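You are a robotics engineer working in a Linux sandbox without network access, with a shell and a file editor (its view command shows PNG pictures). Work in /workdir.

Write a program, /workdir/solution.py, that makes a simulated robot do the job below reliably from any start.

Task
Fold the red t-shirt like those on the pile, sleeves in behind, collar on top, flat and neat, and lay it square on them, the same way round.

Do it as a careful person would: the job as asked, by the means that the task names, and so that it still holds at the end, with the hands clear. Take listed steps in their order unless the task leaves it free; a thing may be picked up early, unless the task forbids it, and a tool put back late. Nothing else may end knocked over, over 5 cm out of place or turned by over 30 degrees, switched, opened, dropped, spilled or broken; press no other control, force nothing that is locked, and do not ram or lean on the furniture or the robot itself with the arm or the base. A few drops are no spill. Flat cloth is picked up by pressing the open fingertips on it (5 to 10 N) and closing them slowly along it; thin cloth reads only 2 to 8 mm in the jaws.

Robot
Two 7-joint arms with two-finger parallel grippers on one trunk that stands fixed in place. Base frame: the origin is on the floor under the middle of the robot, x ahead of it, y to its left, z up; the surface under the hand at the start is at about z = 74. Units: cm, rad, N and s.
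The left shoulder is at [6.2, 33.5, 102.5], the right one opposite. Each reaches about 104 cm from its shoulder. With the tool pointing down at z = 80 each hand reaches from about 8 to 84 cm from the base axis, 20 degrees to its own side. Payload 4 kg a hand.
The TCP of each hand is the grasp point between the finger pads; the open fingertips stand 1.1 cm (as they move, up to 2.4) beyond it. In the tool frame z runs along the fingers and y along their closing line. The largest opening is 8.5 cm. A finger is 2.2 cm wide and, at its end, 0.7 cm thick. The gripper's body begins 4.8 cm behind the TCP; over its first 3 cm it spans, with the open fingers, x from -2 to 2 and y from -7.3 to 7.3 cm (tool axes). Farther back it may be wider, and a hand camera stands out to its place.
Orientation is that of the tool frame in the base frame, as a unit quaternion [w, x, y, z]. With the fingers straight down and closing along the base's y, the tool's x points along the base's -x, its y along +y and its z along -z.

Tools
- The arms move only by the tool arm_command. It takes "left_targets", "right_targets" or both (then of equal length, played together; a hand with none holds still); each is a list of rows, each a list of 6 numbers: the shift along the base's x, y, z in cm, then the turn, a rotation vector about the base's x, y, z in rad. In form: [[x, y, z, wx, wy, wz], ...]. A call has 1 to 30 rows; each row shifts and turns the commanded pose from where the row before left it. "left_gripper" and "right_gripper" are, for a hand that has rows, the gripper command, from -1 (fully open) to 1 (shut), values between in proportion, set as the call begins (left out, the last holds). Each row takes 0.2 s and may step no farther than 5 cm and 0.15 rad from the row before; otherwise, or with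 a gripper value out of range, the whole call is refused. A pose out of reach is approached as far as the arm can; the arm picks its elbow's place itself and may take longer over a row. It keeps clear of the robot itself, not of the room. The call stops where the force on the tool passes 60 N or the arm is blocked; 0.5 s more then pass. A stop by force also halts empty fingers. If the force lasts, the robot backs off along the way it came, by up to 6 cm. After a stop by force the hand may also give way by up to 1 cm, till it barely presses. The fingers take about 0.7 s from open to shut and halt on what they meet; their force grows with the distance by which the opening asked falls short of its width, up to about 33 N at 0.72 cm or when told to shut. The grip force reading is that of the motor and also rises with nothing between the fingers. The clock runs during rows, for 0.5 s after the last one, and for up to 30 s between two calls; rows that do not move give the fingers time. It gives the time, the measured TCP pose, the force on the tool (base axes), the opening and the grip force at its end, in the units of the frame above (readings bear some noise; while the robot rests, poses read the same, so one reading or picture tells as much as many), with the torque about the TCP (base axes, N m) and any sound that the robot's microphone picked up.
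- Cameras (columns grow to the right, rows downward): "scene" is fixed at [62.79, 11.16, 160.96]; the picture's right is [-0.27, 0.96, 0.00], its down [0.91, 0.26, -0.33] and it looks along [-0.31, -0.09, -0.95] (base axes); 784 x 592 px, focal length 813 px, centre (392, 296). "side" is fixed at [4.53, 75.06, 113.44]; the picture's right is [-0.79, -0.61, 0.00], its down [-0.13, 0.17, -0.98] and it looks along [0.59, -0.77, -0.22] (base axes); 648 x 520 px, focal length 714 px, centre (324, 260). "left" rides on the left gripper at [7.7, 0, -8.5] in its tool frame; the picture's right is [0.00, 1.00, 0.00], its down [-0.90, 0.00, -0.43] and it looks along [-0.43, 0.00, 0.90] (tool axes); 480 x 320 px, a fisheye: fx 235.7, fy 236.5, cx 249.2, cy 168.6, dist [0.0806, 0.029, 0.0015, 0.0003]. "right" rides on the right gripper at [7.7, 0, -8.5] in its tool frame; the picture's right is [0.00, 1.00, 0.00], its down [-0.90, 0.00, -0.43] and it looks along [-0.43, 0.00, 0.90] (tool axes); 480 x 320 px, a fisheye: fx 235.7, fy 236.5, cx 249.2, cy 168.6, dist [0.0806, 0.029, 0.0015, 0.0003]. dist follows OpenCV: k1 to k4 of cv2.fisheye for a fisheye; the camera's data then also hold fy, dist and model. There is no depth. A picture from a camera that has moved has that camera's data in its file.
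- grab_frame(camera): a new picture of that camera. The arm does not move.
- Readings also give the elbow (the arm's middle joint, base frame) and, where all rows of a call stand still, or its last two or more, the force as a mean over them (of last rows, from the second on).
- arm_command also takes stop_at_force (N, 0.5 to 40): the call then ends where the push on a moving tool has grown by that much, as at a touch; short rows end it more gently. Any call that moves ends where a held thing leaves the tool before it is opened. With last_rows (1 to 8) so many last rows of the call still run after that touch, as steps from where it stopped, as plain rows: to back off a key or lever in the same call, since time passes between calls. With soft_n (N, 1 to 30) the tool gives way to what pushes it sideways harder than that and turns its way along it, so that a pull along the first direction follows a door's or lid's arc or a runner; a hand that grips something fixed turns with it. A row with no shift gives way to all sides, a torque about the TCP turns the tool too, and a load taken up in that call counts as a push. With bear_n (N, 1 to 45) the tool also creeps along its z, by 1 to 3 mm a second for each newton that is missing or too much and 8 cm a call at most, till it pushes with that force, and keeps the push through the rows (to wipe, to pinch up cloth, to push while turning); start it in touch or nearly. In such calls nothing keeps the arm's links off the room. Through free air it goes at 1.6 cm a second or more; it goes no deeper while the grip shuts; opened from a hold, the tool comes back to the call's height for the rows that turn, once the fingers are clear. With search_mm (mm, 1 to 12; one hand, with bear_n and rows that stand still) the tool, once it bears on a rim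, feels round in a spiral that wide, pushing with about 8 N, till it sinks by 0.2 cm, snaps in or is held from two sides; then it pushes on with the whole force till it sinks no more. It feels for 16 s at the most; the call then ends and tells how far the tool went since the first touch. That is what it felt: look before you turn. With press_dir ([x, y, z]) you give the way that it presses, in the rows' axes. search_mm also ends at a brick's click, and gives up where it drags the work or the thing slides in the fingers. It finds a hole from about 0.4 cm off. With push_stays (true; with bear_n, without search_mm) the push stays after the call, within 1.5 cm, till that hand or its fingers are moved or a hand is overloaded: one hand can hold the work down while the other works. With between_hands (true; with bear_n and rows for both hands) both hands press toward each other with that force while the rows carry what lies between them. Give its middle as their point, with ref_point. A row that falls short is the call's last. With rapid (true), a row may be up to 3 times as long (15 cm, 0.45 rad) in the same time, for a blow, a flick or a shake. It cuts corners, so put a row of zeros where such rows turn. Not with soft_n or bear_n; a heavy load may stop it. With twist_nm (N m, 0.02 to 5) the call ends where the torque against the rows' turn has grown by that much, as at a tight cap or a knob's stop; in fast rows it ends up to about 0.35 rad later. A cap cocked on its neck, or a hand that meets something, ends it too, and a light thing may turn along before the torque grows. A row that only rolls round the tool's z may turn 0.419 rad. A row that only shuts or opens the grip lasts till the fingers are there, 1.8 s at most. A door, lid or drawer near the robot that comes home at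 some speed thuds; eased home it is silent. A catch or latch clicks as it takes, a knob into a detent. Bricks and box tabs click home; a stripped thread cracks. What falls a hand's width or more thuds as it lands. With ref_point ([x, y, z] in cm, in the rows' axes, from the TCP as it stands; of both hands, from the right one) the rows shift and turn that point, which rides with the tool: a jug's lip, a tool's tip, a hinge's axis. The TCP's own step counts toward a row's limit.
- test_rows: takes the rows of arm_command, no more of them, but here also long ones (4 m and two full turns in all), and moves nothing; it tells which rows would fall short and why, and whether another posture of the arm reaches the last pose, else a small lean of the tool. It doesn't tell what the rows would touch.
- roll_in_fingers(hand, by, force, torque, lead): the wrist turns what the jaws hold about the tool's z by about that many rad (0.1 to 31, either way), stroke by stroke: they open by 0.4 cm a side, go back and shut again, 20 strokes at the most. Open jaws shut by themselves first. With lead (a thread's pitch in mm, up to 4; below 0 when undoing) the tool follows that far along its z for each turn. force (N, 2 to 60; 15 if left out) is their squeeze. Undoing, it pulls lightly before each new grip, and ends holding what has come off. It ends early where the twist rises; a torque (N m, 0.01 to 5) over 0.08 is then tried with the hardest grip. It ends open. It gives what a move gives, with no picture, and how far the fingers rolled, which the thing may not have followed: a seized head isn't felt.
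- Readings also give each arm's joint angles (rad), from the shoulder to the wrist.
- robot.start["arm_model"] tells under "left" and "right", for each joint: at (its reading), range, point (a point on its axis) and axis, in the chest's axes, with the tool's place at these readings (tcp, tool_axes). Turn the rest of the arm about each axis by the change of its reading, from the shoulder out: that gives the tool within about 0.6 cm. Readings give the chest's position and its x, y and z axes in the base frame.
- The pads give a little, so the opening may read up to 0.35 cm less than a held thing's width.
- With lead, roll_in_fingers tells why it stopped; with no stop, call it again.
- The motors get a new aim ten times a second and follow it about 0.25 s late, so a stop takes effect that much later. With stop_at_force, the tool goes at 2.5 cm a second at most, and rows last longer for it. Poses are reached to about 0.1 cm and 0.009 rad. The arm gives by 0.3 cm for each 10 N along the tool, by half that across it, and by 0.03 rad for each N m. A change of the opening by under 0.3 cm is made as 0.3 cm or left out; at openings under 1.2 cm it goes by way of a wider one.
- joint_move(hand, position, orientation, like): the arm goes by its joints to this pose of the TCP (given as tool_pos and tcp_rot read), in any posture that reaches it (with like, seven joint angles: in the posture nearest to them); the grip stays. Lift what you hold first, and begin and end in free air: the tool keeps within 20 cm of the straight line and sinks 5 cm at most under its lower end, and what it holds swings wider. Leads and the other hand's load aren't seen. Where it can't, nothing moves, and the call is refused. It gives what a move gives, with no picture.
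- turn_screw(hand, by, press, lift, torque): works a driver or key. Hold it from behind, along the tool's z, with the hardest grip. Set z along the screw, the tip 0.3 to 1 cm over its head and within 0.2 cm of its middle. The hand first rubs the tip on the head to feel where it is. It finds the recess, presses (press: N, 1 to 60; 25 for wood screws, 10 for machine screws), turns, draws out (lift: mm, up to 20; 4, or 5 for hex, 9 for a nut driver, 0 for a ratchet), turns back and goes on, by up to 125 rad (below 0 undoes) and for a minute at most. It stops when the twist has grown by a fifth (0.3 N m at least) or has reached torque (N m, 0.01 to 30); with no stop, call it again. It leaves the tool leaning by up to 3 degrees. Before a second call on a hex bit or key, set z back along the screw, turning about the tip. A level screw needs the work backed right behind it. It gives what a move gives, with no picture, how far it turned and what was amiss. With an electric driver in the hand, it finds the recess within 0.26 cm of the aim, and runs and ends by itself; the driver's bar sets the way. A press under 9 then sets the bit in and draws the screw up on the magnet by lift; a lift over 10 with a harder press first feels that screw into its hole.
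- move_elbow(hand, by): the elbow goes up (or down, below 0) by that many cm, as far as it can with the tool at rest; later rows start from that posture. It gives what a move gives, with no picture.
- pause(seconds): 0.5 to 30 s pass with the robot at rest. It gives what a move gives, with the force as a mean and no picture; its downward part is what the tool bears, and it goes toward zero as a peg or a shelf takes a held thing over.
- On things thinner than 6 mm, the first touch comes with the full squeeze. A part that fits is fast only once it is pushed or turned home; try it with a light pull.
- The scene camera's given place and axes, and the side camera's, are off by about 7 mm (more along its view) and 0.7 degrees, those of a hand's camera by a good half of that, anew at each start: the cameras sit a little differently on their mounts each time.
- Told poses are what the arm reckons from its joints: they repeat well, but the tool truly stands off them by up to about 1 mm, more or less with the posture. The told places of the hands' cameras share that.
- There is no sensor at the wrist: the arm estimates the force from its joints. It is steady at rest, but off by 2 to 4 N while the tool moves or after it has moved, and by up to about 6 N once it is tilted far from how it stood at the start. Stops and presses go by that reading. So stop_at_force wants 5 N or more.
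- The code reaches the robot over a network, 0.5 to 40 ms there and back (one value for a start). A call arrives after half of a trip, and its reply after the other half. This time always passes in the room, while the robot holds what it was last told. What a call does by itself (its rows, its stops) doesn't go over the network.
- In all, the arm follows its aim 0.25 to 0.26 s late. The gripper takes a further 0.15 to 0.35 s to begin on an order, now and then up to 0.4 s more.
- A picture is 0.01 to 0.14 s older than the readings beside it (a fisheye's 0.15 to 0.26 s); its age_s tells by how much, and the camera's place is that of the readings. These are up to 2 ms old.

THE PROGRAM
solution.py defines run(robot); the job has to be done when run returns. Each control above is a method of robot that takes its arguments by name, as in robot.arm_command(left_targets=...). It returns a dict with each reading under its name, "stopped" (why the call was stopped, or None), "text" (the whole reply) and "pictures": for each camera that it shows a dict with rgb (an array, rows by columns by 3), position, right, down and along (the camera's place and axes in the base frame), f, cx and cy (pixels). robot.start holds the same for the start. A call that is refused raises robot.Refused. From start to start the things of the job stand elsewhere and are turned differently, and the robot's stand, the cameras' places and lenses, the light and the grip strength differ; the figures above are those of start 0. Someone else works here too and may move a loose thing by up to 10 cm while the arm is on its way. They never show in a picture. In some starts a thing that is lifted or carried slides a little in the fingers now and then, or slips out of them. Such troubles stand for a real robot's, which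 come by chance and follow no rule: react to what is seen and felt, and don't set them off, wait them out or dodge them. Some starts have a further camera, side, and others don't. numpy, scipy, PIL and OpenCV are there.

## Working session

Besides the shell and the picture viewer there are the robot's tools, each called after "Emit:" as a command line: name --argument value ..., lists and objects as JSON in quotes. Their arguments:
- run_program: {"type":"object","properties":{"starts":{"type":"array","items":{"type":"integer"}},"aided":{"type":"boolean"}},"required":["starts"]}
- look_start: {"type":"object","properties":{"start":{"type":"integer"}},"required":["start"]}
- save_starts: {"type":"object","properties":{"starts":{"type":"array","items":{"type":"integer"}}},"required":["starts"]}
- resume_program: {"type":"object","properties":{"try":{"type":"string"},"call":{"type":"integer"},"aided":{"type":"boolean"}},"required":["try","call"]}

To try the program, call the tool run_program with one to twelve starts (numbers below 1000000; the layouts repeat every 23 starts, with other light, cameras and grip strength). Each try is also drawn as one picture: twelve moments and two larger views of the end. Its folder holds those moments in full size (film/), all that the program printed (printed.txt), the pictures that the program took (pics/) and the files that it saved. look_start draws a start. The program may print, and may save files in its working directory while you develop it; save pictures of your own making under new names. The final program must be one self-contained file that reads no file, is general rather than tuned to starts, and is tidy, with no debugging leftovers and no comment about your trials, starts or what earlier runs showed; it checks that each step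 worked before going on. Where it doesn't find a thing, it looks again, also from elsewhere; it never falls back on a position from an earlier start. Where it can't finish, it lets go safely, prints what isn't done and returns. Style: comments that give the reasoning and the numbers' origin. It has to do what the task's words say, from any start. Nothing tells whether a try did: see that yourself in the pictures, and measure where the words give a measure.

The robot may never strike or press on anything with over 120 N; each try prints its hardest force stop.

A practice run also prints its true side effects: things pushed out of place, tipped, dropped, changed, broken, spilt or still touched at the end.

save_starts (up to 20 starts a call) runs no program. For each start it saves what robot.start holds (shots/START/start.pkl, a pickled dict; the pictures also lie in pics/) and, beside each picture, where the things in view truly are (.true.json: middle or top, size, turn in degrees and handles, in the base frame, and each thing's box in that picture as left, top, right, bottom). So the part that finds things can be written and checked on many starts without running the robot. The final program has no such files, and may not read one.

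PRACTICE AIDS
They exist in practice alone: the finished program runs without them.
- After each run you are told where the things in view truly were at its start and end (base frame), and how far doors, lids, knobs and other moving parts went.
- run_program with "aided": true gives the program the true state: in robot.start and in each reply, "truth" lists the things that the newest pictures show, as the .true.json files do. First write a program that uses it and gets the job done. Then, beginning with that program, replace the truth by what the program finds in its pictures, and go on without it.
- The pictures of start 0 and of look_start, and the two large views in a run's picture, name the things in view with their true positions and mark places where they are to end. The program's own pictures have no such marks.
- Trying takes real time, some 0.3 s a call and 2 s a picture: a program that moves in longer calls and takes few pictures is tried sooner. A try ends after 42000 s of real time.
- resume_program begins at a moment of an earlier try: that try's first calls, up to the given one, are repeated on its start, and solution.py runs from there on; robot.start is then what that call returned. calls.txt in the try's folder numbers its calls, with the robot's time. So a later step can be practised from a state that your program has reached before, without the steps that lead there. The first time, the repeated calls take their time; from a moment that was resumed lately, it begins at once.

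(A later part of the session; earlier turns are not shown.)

```bash
cd /workdir; sed -n 1,420p w/c_job.py
```

```text
# ---------------------------------------------------------------- planning
# A cost tells, for each of many places of the shirt, how awkward a step is: 0 is easy, 10 is hard.
# The shirt's place is its middle, directed from the collar to the hem.

TABLE_Z = 74.0          # as the task gives it; good enough for planning, and felt before any pinch
HALF = SHIRT_LENGTH / 2
CUFF_SLANT = 0.3        # the sleeves' ends face this far from square, toward the hem
# The hem's corner is best pinched by its side edge. A slanting pinch reaches farther, but the hand
# has to turn by twice the slant in the fold, which twists the corner: {slant: cost}.
HEM_SLANTS = {0: 0, 0.4: 2, 0.8: 6}
# The shirt is taken by its sides three times, and drawn that way: {distance: cost} for each time.
# A sleeve is tucked under by up to 5 cm, and unrolls as the shirt moves off it by twice that.
DRAWS = ({8: 1.5, 11: 0, 14: 0.3, 17: 0.6, 20: 0.9}, {8: 1.5, 11: 0, 14: 0.3, 17: 0.6}, {0: 0, 3: 1, 6: 1.3, 9: 1.6, 12: 1.9})


def posture(hand, xy, height=0.0, inward=None, roll=0.0):
    """The cost of having the fingertips at the points xy, and points along the arm there.
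    A hand that pinches along the direction `inward` may lean for reach only square to it."""
    tip, tilts = np.c_[xy, np.full(len(xy), TABLE_Z + height + 2.5)], np.arange(0, 1.35, 0.05)
    way = bearing(hand, xy) if inward is None else facing_out(hand, xy, inward + np.pi / 2)
    leans = tilts[:, None, None] * unit(way) + (0 if inward is None else roll * unit(inward))
    best = np.argmin(np.maximum(stretch(hand, tip, leans), FULL_STRETCH), 0)
    joint = wrist(tip, leans[best, np.arange(len(xy))])
    reach = length(joint - SHOULDER[hand])
    # The arm keeps its elbow up, in the upright plane through shoulder and wrist.
    arm = (joint - SHOULDER[hand]) / reach[:, None]
    above = UP - arm * arm[:, 2:]
    bend = np.arccos(np.minimum((reach ** 2 + UPPER_ARM ** 2 - FOREARM ** 2) / (2 * reach * UPPER_ARM), 1))[:, None]
    elbow = SHOULDER[hand] + UPPER_ARM * (np.cos(bend) * arm + np.sin(bend) * above / length(above)[:, None])
    limb = np.concatenate([np.linspace(tip, joint, 5)[1:], np.linspace(joint, elbow, 5)[1:]])
    # Pinches are sure up to a lean of 0.3 rad; held cloth minds a lean less.
    cost = (np.maximum(tilts[best] - (0.6 if height else 0.3), 0) / 0.25) ** 2
    return cost + 3 * np.maximum(reach - FULL_STRETCH, 0) ** 2 + (np.maximum(34 - reach, 0) / 4) ** 2, limb


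def strain(postures):
    """The cost of {hand: posture}. The arms are up to 15 cm thick, and must not cross."""
    (left_cost, left), (right_cost, right) = postures[LEFT], postures[RIGHT]
    gap = length(left[:, None] - right).min((0, 1))
    crossed = np.all([bearing(hand, right[3]) > bearing(hand, left[3]) for hand in HANDS], 0)
    return left_cost + right_cost + (np.maximum(15 - gap, 0) / 1.5) ** 2 + 100 * crossed


def strain_at(points):
    """The cost of pinching at {hand: point}."""
    return strain({hand: posture(hand, point[None]) for hand, point in points.items()})[0]


def shared_out(points):
    """Gives one of two points to each hand."""
    return min((dict(zip(HANDS, order)) for order in (points, points[::-1])), key=strain_at)


def side_by_side(places, u, v, height=0.0, inward=None, roll=0.0):
    """The cost of the hands at (u, v) and (u, -v); `inward` is the left one's, from the axis."""
    return strain({hand: posture(hand, placed(places, (u, side * v)), height,
                                 None if inward is None else places[:, 2] + side * inward, roll)
                   for hand, side in SIDE.items()})


def least(costs):
    return np.min(list(costs.values()), 0)


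def cheapest(costs):
    return min(costs, key=lambda choice: costs[choice][0])


def mirrored(half):
    return half + [(u, -v) for u, v in half[::-1]]


class Planner:
    """Chooses where on the table to work."""

    def __init__(self, table, pile):
        self.table, self.pile = table, pile

    def crowding(self, places, points):
        """The cost of having cloth at these points: it should lie 4 cm from the pile and the
        table's edge, and 11 cm (a hand with its camera) from the edges where walls may stand."""
        facing_robot = np.argmin(np.cos(self.table.place[2] + np.arange(4) * np.pi / 2))
        cost = 0
        for point in points:
            spot = placed(places, point)
            own = seen_from(self.table.place, spot)
            edges = np.hstack([(self.table.long / 2, self.table.wide / 2) - sign * own for sign in (1, -1)])
            room = np.minimum(edges.min(1), self.pile.distance(spot) - 1)
            cost = cost + (np.maximum(4 - room, 0) / 2.5) ** 2 + 2 * np.maximum(-room, 0) ** 2
            cost = cost + (np.maximum(11 - np.delete(edges, facing_robot, 1).min(1), 0) / 3) ** 2
        return cost

    def best_place(self, cloth, *steps):
        """The cheapest place for the outline `cloth`; each step is a function that gives costs."""
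        grid = np.meshgrid(np.arange(34, 86, 2.0), np.arange(-60, 61, 2.0), np.arange(-1.4, 1.41, 0.1))
        places, outline = np.stack(grid, -1).reshape(-1, 3), along_line(cloth + cloth[:1], 7)
        cost = 0.3 * np.abs(places[:, 2]) + self.crowding(places, np.vstack([outline, outline[::3] / 2, [(0, 0)]]))
        for step in steps:
            hopeful = cost < cost.min() + 25
            places = places[hopeful]
            cost = cost[hopeful] + step(places)
        return places[np.argmin(cost)]

    def fold_costs(self, places, taken):
        """The cost of all that is left to do, for each way of taking the next side: (side, draw,
        hand at the cuff, slant at the hem). `taken` lists the sides taken so far."""

        @cache
        def at(hand, u, v, height=0, inward=None):
            return posture(hand, placed(places, (u, v)), height, None if inward is None else places[:, 2] + inward)

        @cache
        def pinching(hand, side, axis, slant):
            cuff = at(hand, -7, axis + side * 21, 0, -side * (np.pi / 2 + CUFF_SLANT))
            hem = at(OTHER[hand], 19.1 + 1.3 * slant, axis + side * (14.7 - 1.3 * slant), 0, -side * (np.pi / 2 + slant))
            return strain({hand: cuff, OTHER[hand]: hem})

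        @cache
        def holding(hand, cuff, hem):
            return strain({hand: at(hand, -7, cuff, 2), OTHER[hand]: at(OTHER[hand], 19.5, hem, 2)})

        @cache
        def room(side, axis):
            return self.crowding(places, [(u, axis + side * v) for u, v in ((HALF, 17), (8, 15), (-7, 20), (-16, 14))])

        def ways(count, side, axis):
            costs = {}
            for draw, price in DRAWS[count].items():
                drawn = axis + side * draw
                later = price + room(side, drawn) + rest(count + 1, -side, drawn)
                for hand in HANDS:
                    moves = holding(hand, drawn + side * 21, drawn + side * 14.7)
                    if count:
                        moves = moves + holding(hand, drawn - side * 2, drawn + side * 5.5)
                    for slant, twist in HEM_SLANTS.items():
                        costs[side, draw, hand, slant] = (pinching(hand, side, axis, slant) + twist * (1 if count else 0.1)
                                                          + moves + later)
            return costs

        @cache
        def rest(count, side, axis):
            if count < len(DRAWS):
                return least(ways(count, side, axis))
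            return self.packet_costs(np.c_[placed(places, (0, axis)), places[:, 2]])

        return ways(len(taken), -taken[-1], 0) if taken else {**ways(0, 1, 0), **ways(0, -1, 0)}

    def packet_costs(self, places):
        """The cost of folding in half and lifting. The fingers go as far as 8 cm beyond the hem."""
        near = np.min([self.pile.distance(placed(places, (HALF + 8, v))) for v in (-9, 0, 9)], 0)
        return (side_by_side(places, -19, 7.5, 0, 0) + side_by_side(places, 23, 7.5, 2) + 3 * np.maximum(2 - near, 0) ** 2
                + side_by_side(places, 18.5, 8, 0, -np.pi / 2, SIDE_ROLL) + self.crowding(places, mirrored([(HALF + 4, 10)])))


# ---------------------------------------------------------------- the job

PINCH_OPENING = 3.2     # gathers a ridge 1.5 cm high, which is enough to carry the shirt
SPREAD_V = 16.5
SPREAD_LIFT = 10.0
SPREAD_LEAN = 0.2
LINE = -0.1
HEM_SLACK = 1.0
CUFF_SLACK = 0.5
CUFF_ARC = 0.7
CUFF_AT = -9.6
WIPE = 2.5
SIDE_WIPE = 3.5
CREASE = 2.1
HALF_ARC = 6.8
SIDE_ROLL = 0.28
SIDE_OPENING = 4.0
SCOOP = 0.4
PITCH = 0.3


class Job:
    def __init__(self, robot):
        self.arms = Arms(robot)
        self.table_z = TABLE_Z
        self.table = self.pile = self.pile_top = self.pile_tint = None
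        self.shirt = None       # its outline, as last seen
        self.place = None       # where it lies or is to be laid
        self.folded = []        # the sides that are folded in
        self.packet = None      # its box, once it is folded in half

    @property
    def planner(self):
        return Planner(self.table, self.pile)

    # ------------------------------------------------------------ looking

    def parked(self, hand):
        return in_air(hand, SHOULDER[hand][:2] + (34, 12 * SIDE[hand]), self.table_z + 22, 0)

    def eye(self, hand, xy, height, target, heading):
        """The pose at xy, or as near as the arm easily gets, whose camera shows the target."""
        pose = np.r_[xy, self.table_z + height, heading, 0, 0]
        for _ in range(80):
            ray = np.r_[target, self.table_z] - pose[:3] - tool_axes(pose) @ CAMERA
            # The middle of what the fingers leave free lies 0.12 rad behind their own direction.
            pose[4:] = unit(angle(ray)) * np.arctan2(length(ray[:2]), -ray[2]) + 0.12 * unit(heading)
            if cramp(hand, pose[:3], pose[4:]) > 0:
                pose[0] += 0.5
            elif stretch(hand, pose[:3], pose[4:]) > 70:
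                pose[:2] -= 0.5 * unit(bearing(hand, pose))
        return pose

    def pictures(self, poses, hands=HANDS):
        """Goes to the poses and takes pictures; the last row lets the arms come to rest."""
        self.arms.move({hand: [pose, pose] for hand, pose in poses.items()})
        return [self.arms.picture(hand) for hand in hands]

    def from_above(self, target, height, aheads, turns=(0,)):
        """Pictures by the nearer hand, centred so far ahead of the target, at headings so far from its arm's."""
        self.rise()
        hand, shots = nearer_hand(target), []
        for heading in bearing(hand, target) + np.array(turns):
            for ahead in aheads:
                centre = target + ahead * unit(heading)
                eye = self.eye(hand, centre - (CAMERA[0] + 0.3 * ahead) * unit(heading), height, centre, heading)
                shots += self.pictures({hand: eye, OTHER[hand]: self.parked(OTHER[hand])}, [hand])
        return shots

    def rise(self):
        """Lifts the empty hands clear of everything on the table."""
        aims = self.arms.aim
        low = [hand for hand in HANDS if aims[hand][2] < self.table_z + 12]
        if low:
            self.arms.move({h: [in_air(h, aims[h][:2], self.table_z + 14, aims[h][3], aims[h][4:])] for h in low})
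        self.arms.untangle()

    def survey(self):
        """Looks over all that is in reach, more widely if need be. Returns the pile's rough place."""
        self.rise()
        shots, spots = [], {hand: np.array([38.0, 20 * SIDE[hand]]) for hand in HANDS}
        for spread in (0.0, 0.7, -0.5):
            for far in (-8, 22, 62):
                shots += self.pictures({h: self.eye(h, xy, 38, xy + far * unit(spread * SIDE[h]), spread * SIDE[h])
                                        for h, xy in spots.items()})
            view = TopView(shots, (55, 0), 100, self.table_z, 0.5)
            shirt = view.red()
            if shirt is not None:
                self.table, pile = find_table_and_pile(view, shirt)
                if pile is not None:
                    self.shirt = shirt
                    return pile.middle
        raise Mishap("no red shirt or no pile in sight")

    def bare(self, points, pile):
        """How far the points lie from all that is not bare table."""
        return np.min([-self.table.distance(points), -self.shirt.depth(points), length(points - pile) - 16], 0)

    def feel_height(self, xy, start):
        """Touches what lies at xy, coming down from height start, and returns its height."""
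        hand = nearer_hand(xy)
        low = on_cloth(hand, xy, self.table_z, bearing(hand, xy), 0)
        require(low is not None, "the pile is out of reach")
        over = in_air(hand, low[:2], start + 4, low[3])
        low[4:] = over[4:]
        self.arms.move({hand: [over, raised(over, -4)], OTHER[hand]: [self.parked(OTHER[hand])] * 2}, opening=0)
        for _ in range(5):
            try:
                self.arms.move({hand: [raised(low, -2)]}, stop_at_force=7)
                break
            except Mishap:
                # The force reading is noisy. After a true touch the hand can't go 4 mm deeper.
                touch = self.arms.aim[hand]
                self.arms.move({hand: [raised(touch, -0.4)]})
                if self.arms.measured(hand, touch[3])[2] > touch[2] - 0.2:
                    self.arms.move({hand: [raised(touch, 3), in_air(hand, touch[:2], self.table_z + 18, touch[3])]},
                                   opening=PINCH_OPENING)
                    return touch[2] - 1.1 * np.sin(length(touch[4:]))
        raise Mishap("felt nothing where the pictures show a surface")

    def calibrate(self, pile):
        """Finds how the hand cameras sit on their mounts, from pictures at three headings."""
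        shots = []
        for heading, x in ((1.4, 54), (0, 46), (0, 68), (-1.4, 54)):
            shots += self.pictures({h: self.eye(h, (50, 20 * side), 32, (x, 14 * side), heading * side)
                                    for h, side in SIDE.items()})
        xy = lattice(np.arange(28, 90, 0.25), np.arange(-55, 55, 0.25))
        points = np.dstack([xy, np.full(xy.shape[:2], self.table_z)])
        for hand, error in mount_errors(shots, points, self.bare(xy, pile) > 4, 0.25).items():
            self.arms.mount[hand] += error

    def like_pile(self, rgb):
        return np.clip(1.5 - length(chroma(rgb) - self.pile_tint) / 0.28, 0, 1)

    def look_at_pile(self, near):
        """Finds the pile's top shirt. Pictures from opposite sides cancel what error the camera still has."""
        for height in (29, 40):
            # The shirt's outline lies about 1 cm under its top.
            view = TopView(self.from_above(near, height, (-4, 4), (1.4, -1.4)), near, 30, self.pile_top - 1)
            if self.pile is None:
                middle = length(view.xy - near) < 4
                self.pile_tint = np.median(np.vstack([chroma(rgb)[middle & (w > 0)] for rgb, w in view.layers]), 0)
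            shape = view.shape(view.merged(self.like_pile) > 0.5, thinnest=0.6)
            if shape is not None and shape.whole():
                self.pile = Folded(shape)
                return
            near = near if shape is None else shape.middle
        raise Mishap("the pile is not in full view")

    def look_at_shirt(self, near, level=0.4, spread=11):
        """Looks till the shirt's whole outline, `level` over the table, is seen. From 38 cm up,
        a picture spans 42 cm; `spread` is how far the pictures lie to either side of the middle."""
        for _ in range(3):
            shots = self.from_above(near, 38, sorted({-spread, spread}))
            shirt = TopView(shots, near, 42, self.table_z + level).red()
            if shirt is not None and shirt.whole():
                self.shirt = shirt
                return shirt
            if shirt is None:
                self.survey()
            near, spread = (shirt or self.shirt).middle, spread + 5
        raise Mishap("the shirt is not in full view")

    def get_bearings(self):
        near = self.survey()
        spots = lattice(np.arange(30, 70, 2), np.arange(-50, 50, 2)).reshape(-1, 2)
        reach = np.min([length(spots - SHOULDER[hand][:2]) for hand in HANDS], 0)
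        spot = spots[np.argmax(np.minimum(self.bare(spots, near), 12) - np.abs(reach - 50) / 10)]
        self.table_z = self.feel_height(spot, self.table_z + 4)
        self.pile_top = self.feel_height(near, self.table_z + 12)
        require(self.pile_top > self.table_z + 1, "the pile is not where it was seen")
        self.calibrate(near)
        self.look_at_pile(near)

    # ------------------------------------------------------------ handling cloth

    def check_unmoved(self, hand, point):
        """A last look from close by: the cloth round the point must lie as the shirt was seen."""
        view = TopView([self.arms.picture(hand)], point, 6, self.shirt.view.z)
        seen = (view.weight > 0) & (length(view.xy - point) < 5.5)
        depth = self.shirt.depth(view.xy)
        wrong = np.where(view.merged(redness) > 0.5, depth < -1.5, depth > 1.5)
        if wrong[seen].sum() > 0.15 * seen.sum():
            raise Missed("the shirt has been moved")

    def pinch(self, grips, opening=PINCH_OPENING, roll=0.0, apart=0.0, scoop=0.0, level=0.0, later=None):
        """Pinches the cloth at {hand: (point, direction of the closing line)}, `level` over the table.

        At an edge that direction points inward, and `roll` brings the outer finger down to the
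        table while the inner one stands on the cloth. With scoop = 1 only the outer one travels.
        `apart` leans the hands away from each other, and `later` is {hand: the turn that follows}.
        """
        poses, shifts, middle = {}, {}, np.mean([xy for xy, _ in grips.values()], 0)
        for hand, (xy, inward) in grips.items():
            lean = roll * unit(inward) + apart * unit(angle(middle - xy))
            heading = facing_out(hand, xy, inward + np.pi / 2, later[hand] if later else 0)
            poses[hand] = on_cloth(hand, xy, self.table_z + level, heading, opening, lean)
            shifts[hand] = opening / 2 * np.r_[scoop * unit(inward), -0.5 * np.sin(roll), 0, 0, 0]
            require(poses[hand] is not None, "the cloth is out of reach")
            require(level > 1 or self.pile.distance(xy) > 2.5, "the cloth lies too near the pile")
        self.arms.move({h: [in_air(h, pose[:2], pose[2] + 10, pose[3], pose[4:])] for h, pose in poses.items()},
                       opening=opening)
        for hand, (xy, _) in grips.items():
            self.check_unmoved(hand, xy)
        # At table height the tips press 5 to 10 N through the cloth; each mm deeper adds 3 N.
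        for deeper in (0.0, 0.2, 0.4):
            self.arms.move({h: [raised(pose, up) for up in (2.5, 0.6, -deeper)] for h, pose in poses.items()})
            shares = (0.4, 0.8, 1, 1, 1) if scoop else (0,)
            self.arms.move({h: [self.arms.aim[h] + share * shifts[h] for share in shares] for h in poses}, opening=0)
            poses = {h: pose for h, pose in poses.items() if not self.arms.holds(h)}
            if not poses:
                return
            self.arms.move({h: [raised(pose, 2.5)] for h, pose in poses.items()}, opening=opening + 0.8)
        raise Missed("the fingers got no cloth")

    def tip_grip(self, tip, by=2.0):
        """A pinch whose ridge points at a tip of the shirt."""
        point, inward = self.shirt.inside_of(tip, by)
        return point, inward + np.pi / 2

    def edge_grip(self, start, outward, inset=0.5):
        """A pinch of the edge that a ray from start meets: of the fingers' 3.2 cm, 1.1 lie beside it."""
        return self.shirt.edge(start, unit(outward)) - inset * unit(outward), outward + np.pi

    def lead(self, paths):
        """Moves hands that hold cloth. A leaning hand ends higher: its lower finger must not scrape."""
        self.arms.move({h: path[:-1] + [raised(path[-1], 1.2 * np.sin(length(path[-1][4:])))] for h, path in paths.items()})
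        for hand in paths:
            require(self.arms.holds(hand), "the %s hand lost the cloth" % hand)

    def course(self, stations, apart=0.0, pitch=0.0):
        """The paths of both hands through stations (frame, span, height over the table). They
        stand side by side in each frame and turn with it, so the cloth is not twisted."""
        aims, paths = self.arms.aim, {hand: [] for hand in HANDS}
        start = here = np.r_[self.between(), length(aims[LEFT][:2] - aims[RIGHT][:2]), aims[LEFT][2], aims[RIGHT][2]]
        for frame, span, height in stations:
            there = np.r_[frame[:2], here[2] + wrap(frame[2] - here[2]), span, [self.table_z + height] * 2]
            change = there - here
            far = np.hypot(length(change[:2]) + abs(change[2]) * span / 2, np.abs(change[4:]).max())
            for state in np.linspace(here, there, int(far / 4.3) + 2)[1:]:
                for hand, z in zip(HANDS, state[4:]):
                    outward = SIDE[hand] * unit(state[2] + np.pi / 2)
                    paths[hand].append(in_air(hand, state[:2] + state[3] / 2 * outward, z, aims[hand][3] + state[2] - start[2],
                                              pitch * unit(state[2]) - apart * outward))
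            here = there
        return paths

    def between(self):
        """The frame midway between the hands, with the left hand to its left."""
        left, right = (self.arms.aim[hand][:2] for hand in HANDS)
        return np.r_[(left + right) / 2, angle(left - right) - np.pi / 2]

    def span(self):
        return length(self.arms.aim[LEFT][:3] - self.arms.aim[RIGHT][:3])

    def toward(self, frame, share):
        """A frame part of the way from between the hands to another one."""
        here = self.between()
        return here + share * np.r_[frame[:2] - here[:2], wrap(frame[2] - here[2])]

    def let_go(self, hands=HANDS):
        aims = self.arms.aim
        self.arms.move({h: [in_air(h, aims[h][:2], aims[h][2] + up, aims[h][3], aims[h][4:]) for up in (0, 3, 12)]
                        for h in hands}, opening=PINCH_OPENING + 0.5)
```

```bash
cd /workdir; sed -n 420,800p w/c_job.py
```

```text
                        for h in hands}, opening=PINCH_OPENING + 0.5)

    def wipe_off(self, ways, far=None):
        """Opens the fingers and slides them on along {hand: direction} before they lift, so that
        the rear finger strokes down the edge that the pinch has turned up."""
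        aims, far = self.arms.aim, far or WIPE
        self.arms.move({h: [aims[h]] for h in ways}, opening=3.0)
        self.arms.move({h: [in_air(h, aims[h][:2] + on * far * unit(way), aims[h][2] + up, aims[h][3], aims[h][4:])
                            for on, up in ((0.45, 0), (1, 0.4), (1.1, 4), (0.8, 11))] for h, way in ways.items()})

    def put_down(self):
        """Whatever went wrong: lays what hangs from the hands on the free table, and lets go."""
        aims = self.arms.aim
        laden = [hand for hand in HANDS if self.arms.holds(hand) and aims[hand][2] > self.table_z + 8]
        empty = [hand for hand in HANDS if hand not in laden]
        if empty:
            with suppress(Mishap):
                self.let_go(empty)
                self.arms.move({hand: [self.parked(hand)] for hand in empty})
        if laden:
            shift = self.place[:2] - np.mean([aims[hand][:2] for hand in laden], 0)
            with suppress(Mishap):
                self.arms.move({h: [in_air(h, aims[h][:2] + shift, z, aims[h][3]) for z in (aims[h][2], self.table_z + 6)]
                                for h in laden})
            with suppress(Mishap):
                self.let_go(laden)

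    def clear_pile(self):
        """Takes the shirt off the pile if a failed step has left it there, and looks at the pile anew."""
        shirt = self.look_at_shirt(self.shirt.middle, self.pile_top - self.table_z)
        xy = shirt.view.xy.reshape(-1, 2)
        overlap = np.minimum(shirt.depth(xy), -self.pile.distance(xy))
        if overlap.max() > 1.5:
            point = xy[np.argmax(overlap)]
            hand = nearer_hand(point)
            self.pinch({hand: (point, bearing(hand, point) + np.pi / 2)}, level=self.pile_top - self.table_z + 0.4)
            self.lead({hand: [in_air(hand, point, self.table_z + z, self.arms.aim[hand][3]) for z in (15, 42)]})
            self.put_down()
            self.look_at_shirt(self.place[:2])
        self.look_at_pile(self.pile.place[:2])

    # ------------------------------------------------------------ opening the heap

    def outermost_tip(self):
        """The corner that sticks out most; of about equal ones the nearest to the pile, so that the
        shirt is drawn away from it."""
        corners = self.shirt.outline[self.shirt.corners(0.4)]
        require(len(corners), "the shirt shows no corner")
        out = length(corners - self.shirt.middle) - 100 * (self.pile.distance(corners) < 3)
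        corners = corners[out > out.max() - 1.5]
        return corners[np.argmin(self.pile.distance(corners))]

    def draw_out(self, tip):
        """Lifts the shirt by a tip and draws it out along the table. The left hand then holds that
        tip and the right one the far end: both are corners of the shirt."""
        place, (point, closing) = self.place, self.tip_grip(tip, 2.2)
        # The left hand pinches surely as far as 92 cm from its shoulder.
        hand = LEFT if length(point - SHOULDER[LEFT][:2]) < 92 else RIGHT
        self.arms.move({OTHER[hand]: [self.parked(OTHER[hand])]})
        self.pinch({hand: (point, closing)})
        # Hanging by a corner the shirt is up to 47 cm long.
        stops = [(point, 22), (placed(place, (-6, -22)), 47), (placed(place, (-6, 14)), 10)]
        headings = np.linspace(self.arms.aim[hand][3], place[2], 3)
        path = [in_air(hand, xy, self.table_z + z, heading) for (xy, z), heading in zip(stops, headings)]
        self.lead({hand: [raised(self.arms.aim[hand], 3)] + path})
        held, end = placed(place, [(-6, 21), (-8, -17)])
        if hand == LEFT:
            out = bearing(RIGHT, end)
            shots = self.pictures({LEFT: in_air(LEFT, held, self.table_z + 10, place[2]),
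                                   RIGHT: self.eye(RIGHT, end - 7 * unit(out), 24, end, out)}, [RIGHT])
            shirt, grips = TopView(shots, end, 26, self.table_z + 0.4).red(), {}
            require(shirt is not None, "the shirt's far end is not in sight")
            self.shirt = shirt
        else:
            self.lead({RIGHT: [in_air(RIGHT, held, self.table_z + 1.5, place[2])]})
            self.let_go([RIGHT])
            outline = self.look_at_shirt((held + end) / 2).outline
            grips = {LEFT: self.tip_grip(outline[np.argmax(length(outline - end))])}
        outline = self.shirt.outline
        self.pinch({**grips, RIGHT: self.tip_grip(outline[np.argmax(length(outline - held))])})

    def lay_by_corners(self, way):
        """Lifts the shirt by the two corners in hand and lays it down away from the robot (way 1)
        or toward it (-1). Returns where the corners were let go."""
        span = min(self.span() + 0.5, 41)
        top, low, end = (ahead_of(self.place, way * u) for u in (-19, 11, 16))
        self.lead(self.course([(self.toward(top, 0.3), span - 2, 18), (top, span, 36), (low, span, 6), (end, span, 1.5)]))
        held = {hand: self.arms.aim[hand][:2] for hand in HANDS}
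        self.let_go()
        self.look_at_shirt(self.place[:2])
        return held

    def lay_again(self, tips, way):
        """Takes the shirt by {hand: corner} and lays it down anew."""
        self.place = self.planner.best_place(
            [(-16 * way, -16), (18 * way, -24), (18 * way, 24), (-16 * way, 19)],
            lambda p: side_by_side(p, 16 * way, 20) + side_by_side(p, -12 * way, 14) + side_by_side(p, -19 * way, 20, 36))
        self.pinch({hand: self.tip_grip(point) for hand, point in tips.items()})
        return self.lay_by_corners(way)

    def open_out(self):
        """Spreads the shirt by two of its corners till its hem lies free, and returns the hem."""
        self.place = self.planner.best_place(
            [(-19, -20), (18, -23), (19, 23), (-16, 20)],
            lambda p: side_by_side(p, 16, 20) + side_by_side(p, -7, 17) + side_by_side(p, -19, 20, 36),
            lambda p: strain({LEFT: posture(LEFT, placed(p, (15, 21))), RIGHT: posture(RIGHT, placed(p, (-14, -10)))}))
        self.draw_out(self.outermost_tip())
        held = self.lay_by_corners(1)
        hem = find_hem(self.shirt, self.place[2])
        for _ in range(2):
            if hem is not None:
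                break
            # The hands had opposite corners. The left one keeps its own, and the right one takes
            # the corner that hung lowest: held by two neighbours the shirt hangs spread.
            corners = self.shirt.outline[self.shirt.corners()]
            fresh = corners[np.min([length(corners - point) for point in held.values()], 0) > 10]
            require(len(fresh), "the shirt shows no free corner")
            low = np.abs(seen_from(self.place, fresh)[:, 0] - seen_from(self.place, held[LEFT])[0])
            tips = {LEFT: corners[np.argmin(length(corners - held[LEFT]))],
                    RIGHT: fresh[np.argmax(low + 0.5 * length(fresh - held[LEFT]))]}
            require(strain_at(tips) < 60, "the shirt's corners are out of reach")
            held = self.lay_again(tips, -1)
            hem = find_hem(self.shirt, self.place[2] + np.pi)
        require(hem is not None, "the hem did not come free")
        return hem

    # ------------------------------------------------------------ laying flat

    def lay_by_hem(self, hem):
        """Hangs the shirt by its hem and lays it away from the robot. Its collar is dragged the
        last 8 cm, which pulls it smooth."""
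        self.place = self.planner.best_place(
            mirrored([(HALF + 2, 16), (0, 17), (-10, 24), (-HALF - 4, 16)]),
            lambda p: side_by_side(p, 20, 13.5, 1) + side_by_side(p, -28, 13.5, 44) + side_by_side(p, -15, 16.5, 0, 0),
            lambda p: least(self.planner.fold_costs(p)))
        corners = shared_out(hem)
        along = angle(corners[LEFT] - corners[RIGHT])
        self.pinch({hand: (self.shirt.inside_of(corner, 2.4)[0], along) for hand, corner in corners.items()},
                   later=dict.fromkeys(HANDS, 0.6 * wrap(self.place[2] + np.pi / 2 - along)))
        span = self.span() + np.clip((27 - self.span()) / 2, 0, 1)
        top, low, end = (ahead_of(self.place, u) for u in (-28, 16.5, 20))
        self.lead(self.course([(self.toward(top, 0.02), span - 0.5, 3), (self.toward(top, 0.5), span - 0.5, 30),
                               (top, span, 44), (low, span, 3.5), (end, span, 1.2)]))
        self.let_go()

    def locate(self):
        """Finds the shirt's place from its hem, its neck and its sides. Returns the mean misfit."""
        shirt, parts = self.look_at_shirt(self.place[:2], 0.7 if self.folded else 0.4), []
        for side in (1, -1):
            wide = self.pile.wide / 2 + 0.2 if side in self.folded else SHIRT_WIDTH / 2
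            own = [[(HALF, 0), (HALF, wide - 1)], [(1.2 - HALF, 6.4), (-HALF, 5.3), (1.1 - HALF, 0)]]
            if side not in self.folded:
                own += [[(HALF, wide), (-2, wide)], [(3.7 - HALF, 12), (1.2 - HALF, 6.4)]]
            elif len(self.folded) == 2:
                own += [[(HALF, wide), (3 - HALF, wide)]]
            parts += [along_line(np.array(part) * (1, side), 1.0) for part in own]
        self.place, misfit = shirt.fit(np.vstack(parts), np.r_[shirt.middle, self.place[2]], 6, 0.25)
        return misfit

    def edge_at(self, u, side):
        """How far the shirt reaches to one side of its axis, at u."""
        middle = placed(self.place, (u, 0))
        return length(self.shirt.edge(middle, unit(self.place[2] + side * np.pi / 2)) - middle)

    def side_tips(self, side):
        """The hem's corner and the sleeve's tip on one side."""
        own = seen_from(self.place, self.shirt.outline)
        return self.shirt.outline[[np.argmax(own @ (1, side)), np.argmax(np.where(own[:, 0] < 0, own @ (-0.4, side), -99))]]

    def neckline(self):
        """How clearly a close look shows the front's deep neckline: 6 or more on the front, 4.5 at most on the back."""
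        neck = placed(self.place, (3 - HALF, 0))
        view = TopView(self.from_above(neck, 12, (0,)), neck, 13, self.table_z + 0.4, 0.1)
        return find_neck(view, ahead_of(self.place, -HALF) + (0, 0, np.pi))[1]

    def turn_over(self):
        """Takes the shirt by one side and lays it on its other face. Returns the hem."""
        tips = min((shared_out(self.side_tips(side)) for side in (1, -1)), key=strain_at)
        hands = np.r_[tips[LEFT], angle(tips[LEFT] - tips[RIGHT]) - np.pi / 2]
        self.lay_again(tips, int(np.sign(seen_from(hands, self.place[:2])[0])))
        hem = find_hem(self.shirt)
        require(hem is not None, "the hem did not come free")
        return hem

    def lay_flat(self, hem):
        """Lays the shirt flat on its face."""
        self.folded = []
        for _ in range(4):
            self.lay_by_hem(hem)
            misfit = self.locate()
            # A pleat along the body takes up at least 3 cm of its width.
            if misfit > 0.9 or min(self.edge_at(u, 1) + self.edge_at(u, -1) for u in (18, 12, 6, 0)) < SHIRT_WIDTH - 3.5:
                hem = [self.side_tips(side)[0] for side in (1, -1)]
            elif self.neckline() > 5.2:
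                hem = self.turn_over()
            else:
                return
        raise Mishap("the shirt does not lie flat")

    def check_shirt(self):
        """Finds the shirt's place. It must lie straight, and what is folded in must have stayed so."""
        require(self.locate() < 0.9, "the shirt lies askew")
        for side in self.folded:
            edges = np.array([self.edge_at(u, side) for u in (19, 10, 0, -10, -16)]) - self.pile.wide / 2
            require(-2 < edges.min() and edges.max() < 3.2, "a side fold is not straight")

    def shoulder_grips(self, vs):
        """Pinches of the shirt's upper edge, {hand: how far from the axis}."""
        return {hand: self.edge_grip(placed(self.place, (-10, SIDE[hand] * v)), self.place[2] + np.pi, 0.6) for hand, v in vs.items()}

    def spread_sleeves(self):
        """The sleeves' tips end up tucked under. Lifted by their roots they come free, and lie down spread."""
        self.pinch(self.shoulder_grips({h: min(SPREAD_V, self.edge_at(-10, side) - 2) for h, side in SIDE.items()}), roll=0.1)
        held, span, high = self.between(), self.span(), SPREAD_LIFT
        arc = ((0.8, 3), (0.4 * high, 0.65 * high), (0.6 * high, high), (0.2 * high, 0.65 * high), (-1, 3.5), (-1, 1.2))
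        self.lead(self.course([(ahead_of(held, u), span, z) for u, z in arc], -SPREAD_LEAN))
        self.wipe_off(dict.fromkeys(HANDS, self.place[2] + np.pi))

    # ------------------------------------------------------------ folding

    def fold_over(self, ends, arcs, fullness):
        """Swings each hand over an arc of the given height to its end pose. The lower `fullness`
        is, the more steeply the arc rises and falls."""
        paths = {hand: [] for hand in ends}
        for hand, end in ends.items():
            start = self.arms.aim[hand]
            for turn in np.linspace(0, np.pi, 7)[1:]:
                pose = start + (end - start) * (1 - np.cos(turn)) / 2
                paths[hand].append(in_air(hand, pose[:2], pose[2] + arcs[hand] * abs(np.sin(turn)) ** fullness, pose[3], pose[4:]))
        self.lead(paths)

    def fold_side(self):
        """Takes a cuff and a hem corner over onto the shirt's back, leaving it as wide as the pile."""
        place, line = self.place, self.pile.wide / 2 + LINE
        side, draw = (-self.folded[0], 0) if self.folded else cheapest(self.planner.fold_costs(place[None]))
        at_cuff, slant = cheapest(side_fold_costs(place[None], side))
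        at_hem, outward = OTHER[at_cuff], place[2] + side * np.pi / 2
        near_corner = self.side_tips(side)[0] - 2.2 * (unit(place[2]) + unit(outward))
        grips = {at_cuff: self.edge_grip(placed(place, (CUFF_AT, side * 13)), outward - side * CUFF_SLANT),
                 at_hem: self.edge_grip(near_corner, outward - side * slant, 0.5 + np.sin(2 * slant))}
        # A slanting edge comes to lie in its mirror image, and the hand has to turn with it.
        turns = {at_cuff: 2 * side * CUFF_SLANT, at_hem: 2 * side * slant}
        self.pinch(grips, roll=0.08, level=-0.05, later={hand: turn / 2 for hand, turn in turns.items()})
        aims = self.arms.aim
        if draw:
            self.lead({h: [in_air(h, aims[h][:2] + share * draw * unit(outward), aims[h][2] + 1.5, aims[h][3], aims[h][4:])
                           for share in (0, 0.5, 1)] for h in HANDS})
            self.place = np.r_[place[:2] + draw * unit(outward), place[2]]
        ends, arcs = {}, {}
        # The second sleeve comes to lie on the first one. The fold's bend uses up a little cloth.
        for hand, slack, height in ((at_cuff, CUFF_SLACK, 2.0 if self.folded else 1.3), (at_hem, HEM_SLACK, 1.4)):
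            xy, inward = grips[hand]
            # What the inner finger stood on goes to its mirror image.
            u, v = seen_from(place, xy + PINCH_OPENING / 2 * unit(inward))
            target = placed(self.place, (u, side * (2 * line + slack) - v))
            # The wrist turns 3 rad either way at most.
            heading = np.clip(aims[hand][3] + turns[hand], bearing(hand, target) - 2.75, bearing(hand, target) + 2.75)
            ends[hand] = in_air(hand, target, self.table_z + height, heading)
            arcs[hand] = 0.6 + CUFF_ARC * (abs(v) - line)
        self.fold_over(ends, arcs, 0.8)
        self.wipe_off({hand: inward + turns[hand] for hand, (_, inward) in grips.items()}, SIDE_WIPE)
        self.folded.append(side)

    def fold_in_half(self):
        """Lays the shoulders on the hem, leaving the shirt as long as the pile."""
        grips = self.shoulder_grips({hand: self.edge_at(-16, side) - 1.6 for hand, side in SIDE.items()})
        # The hands are only 15 cm apart: they lean away from each other, and turn their cameras outward if they can.
        self.pinch(grips, roll=0.1, apart=0.2, later={hand: -1.6 * side for hand, side in SIDE.items()})
        place, crease, ends = self.place, self.pile.long + CREASE - HALF, {}
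        for hand, (xy, _) in grips.items():
            pose, u = self.arms.aim[hand], seen_from(place, xy)[0]
            travel = (2 * (crease - u) - PINCH_OPENING / 2) * unit(place[2])
            ends[hand] = in_air(hand, pose[:2] + travel, self.table_z + 2.4, pose[3], -0.2 * SIDE[hand] * unit(place[2] + np.pi / 2))
        self.fold_over(ends, dict.fromkeys(HANDS, HALF_ARC), 0.5)
        self.wipe_off(dict.fromkeys(HANDS, place[2]))
        self.place = ahead_of(place, crease + self.pile.long / 2)

    def check_packet(self):
        """Finds the folded shirt's box, which must be like the pile's. It is widest 1.5 cm up."""
        self.look_at_pile(self.pile.place[:2])
        shirt = self.look_at_shirt(self.place[:2], 1.5, spread=0)
        own = seen_from(self.place, shirt.outline)
        guess = np.r_[placed(self.place, (own.min(0) + own.max(0)) / 2), self.place[2]]
        self.place, misfit = shirt.fit(folded_outline(*np.ptp(own, axis=0)), guess, 2, 0.15)
        own = seen_from(self.place, shirt.outline)
        self.packet = Box(self.place, *np.ptp(own, axis=0))
        require(misfit < 0.65, "the folded shirt is not square")
        require(-1.3 < self.packet.long - self.pile.long < 3.4 and -1.3 < self.packet.wide - self.pile.wide < 3.4,
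                "the folded shirt is not of the pile's size")

    def lay_on_pile(self):
        """Takes both halves by their side edges, just behind the hem, and lays them on the pile fold first."""
        place, long, top = self.place, self.packet.long, self.pile_top - self.table_z
        # The lower half is what the upper one and the fold's bend (1.6 cm) leave of the shirt.
        u = min(SHIRT_LENGTH - 1.6 - 1.5 * long - 2.3, long / 2 - 4.5)
        grips = {hand: self.edge_grip(placed(place, (u, 0)), place[2] + side * np.pi / 2, SIDE_OPENING / 2 - 0.7)
                 for hand, side in SIDE.items()}
        self.pinch(grips, SIDE_OPENING, roll=SIDE_ROLL, scoop=SCOOP, level=-0.35,
                   later=dict.fromkeys(HANDS, 0.7 * wrap(self.pile.place[2] - place[2])))
        held, span, hang = self.between(), self.span() + 0.8, u + long / 2
        goal = np.r_[placed(self.pile.place, seen_from(place, held[:2])), self.pile.place[2] + held[2] - place[2]]
        up = [(ahead_of(held, -back), span, z) for back, z in ((0.3, 3), (0.25 * hang, 0.7 * hang), (0.5 * hang, top + hang + 2))]
        self.lead(self.course(up, SIDE_ROLL, PITCH))
        self.lead(self.course([(ahead_of(goal, -0.75 * hang), span, top + hang + 2)], SIDE_ROLL, PITCH))
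        # The fold touches down first and is dragged into place. The last stretch is straight
        # down, with the collar's end tipped up, or that end would be rolled under.
        down = ((0.72 * hang, hang - 1), (0.35 * hang, 0.6 * hang), (3, 7), (0.2, 4.5), (0.1, 1.4))
        paths = self.course([(ahead_of(goal, -back), span, top + z) for back, z in down], SIDE_ROLL, PITCH)
        ways = {hand: goal[2] + side * np.pi / 2 for hand, side in SIDE.items()}
        # One hand may not reach a far pile all the way. It lets go early, and its corner falls flat.
        far = OTHER[nearer_hand(goal[:2])]
        reached = [stretch(far, pose[:3], pose[4:]) < 71.5 for pose in paths[far]]
        if not all(reached):
            count = max(reached.index(False), 1)
            self.lead({hand: path[:count] for hand, path in paths.items()})
            self.wipe_off({far: bearing(far, goal) + np.pi}, 6)
            del ways[far]
            paths = {OTHER[far]: paths[OTHER[far]][count - 1:]}
        self.lead(paths)
        self.wipe_off(ways)

    def check_result(self):
        """The shirt must cover the pile, with each of its edges near the pile's."""
        pile = self.pile
        view = TopView(self.from_above(pile.place[:2], 34, (-4, 4), (1.4, -1.4)), pile.place[:2], 30, self.pile_top + 1.5)
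        shirt = view.red()
        require(shirt is not None and shirt.whole(), "the shirt is not on the pile")
        self.shirt = shirt
        own = seen_from(pile.place, shirt.outline)
        # The pile's rounded edges make its box read 0.5 cm small all round.
        beyond = np.array([-own.min(0), own.max(0)]) - (pile.long / 2 + 0.5, pile.wide / 2 + 0.5)
        require(np.abs(beyond).max() < 2.5, "the shirt does not lie square on the pile")
        require(view.shape(view.merged(self.like_pile) > 0.5, thinnest=1.5) is None, "the pile is not covered")

    def persist(self, check, step):
        """Looks, and does a step; again if the fingers did not find the cloth."""
        for _ in range(3):
            check()
            try:
                return step()
            except Missed:
                self.put_down()
        raise Mishap("the fingers keep missing the cloth")

    def attempt(self):
        if self.pile is None:
            self.get_bearings()
        else:
            self.clear_pile()
        hem = find_hem(self.look_at_shirt(self.shirt.middle))
        if hem is None or strain_at(shared_out(hem)) > 20:
            hem = self.open_out()
        self.lay_flat(hem)
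        for step in (self.spread_sleeves, self.fold_side, self.fold_side, self.fold_in_half):
            self.persist(self.check_shirt, step)
        self.persist(self.check_packet, self.lay_on_pile)
        self.check_result()


ATTEMPTS = 6


def run(robot):
    job = Job(robot)
    for _ in range(ATTEMPTS):
        try:
            job.attempt()
            print("Done: the red shirt lies folded on the pile.")
            break
        except Mishap as mishap:
            print("Not done yet:", mishap)
        finally:
            job.put_down()
    else:
        print("Giving up: the red shirt does not lie folded neatly on the pile.")
```

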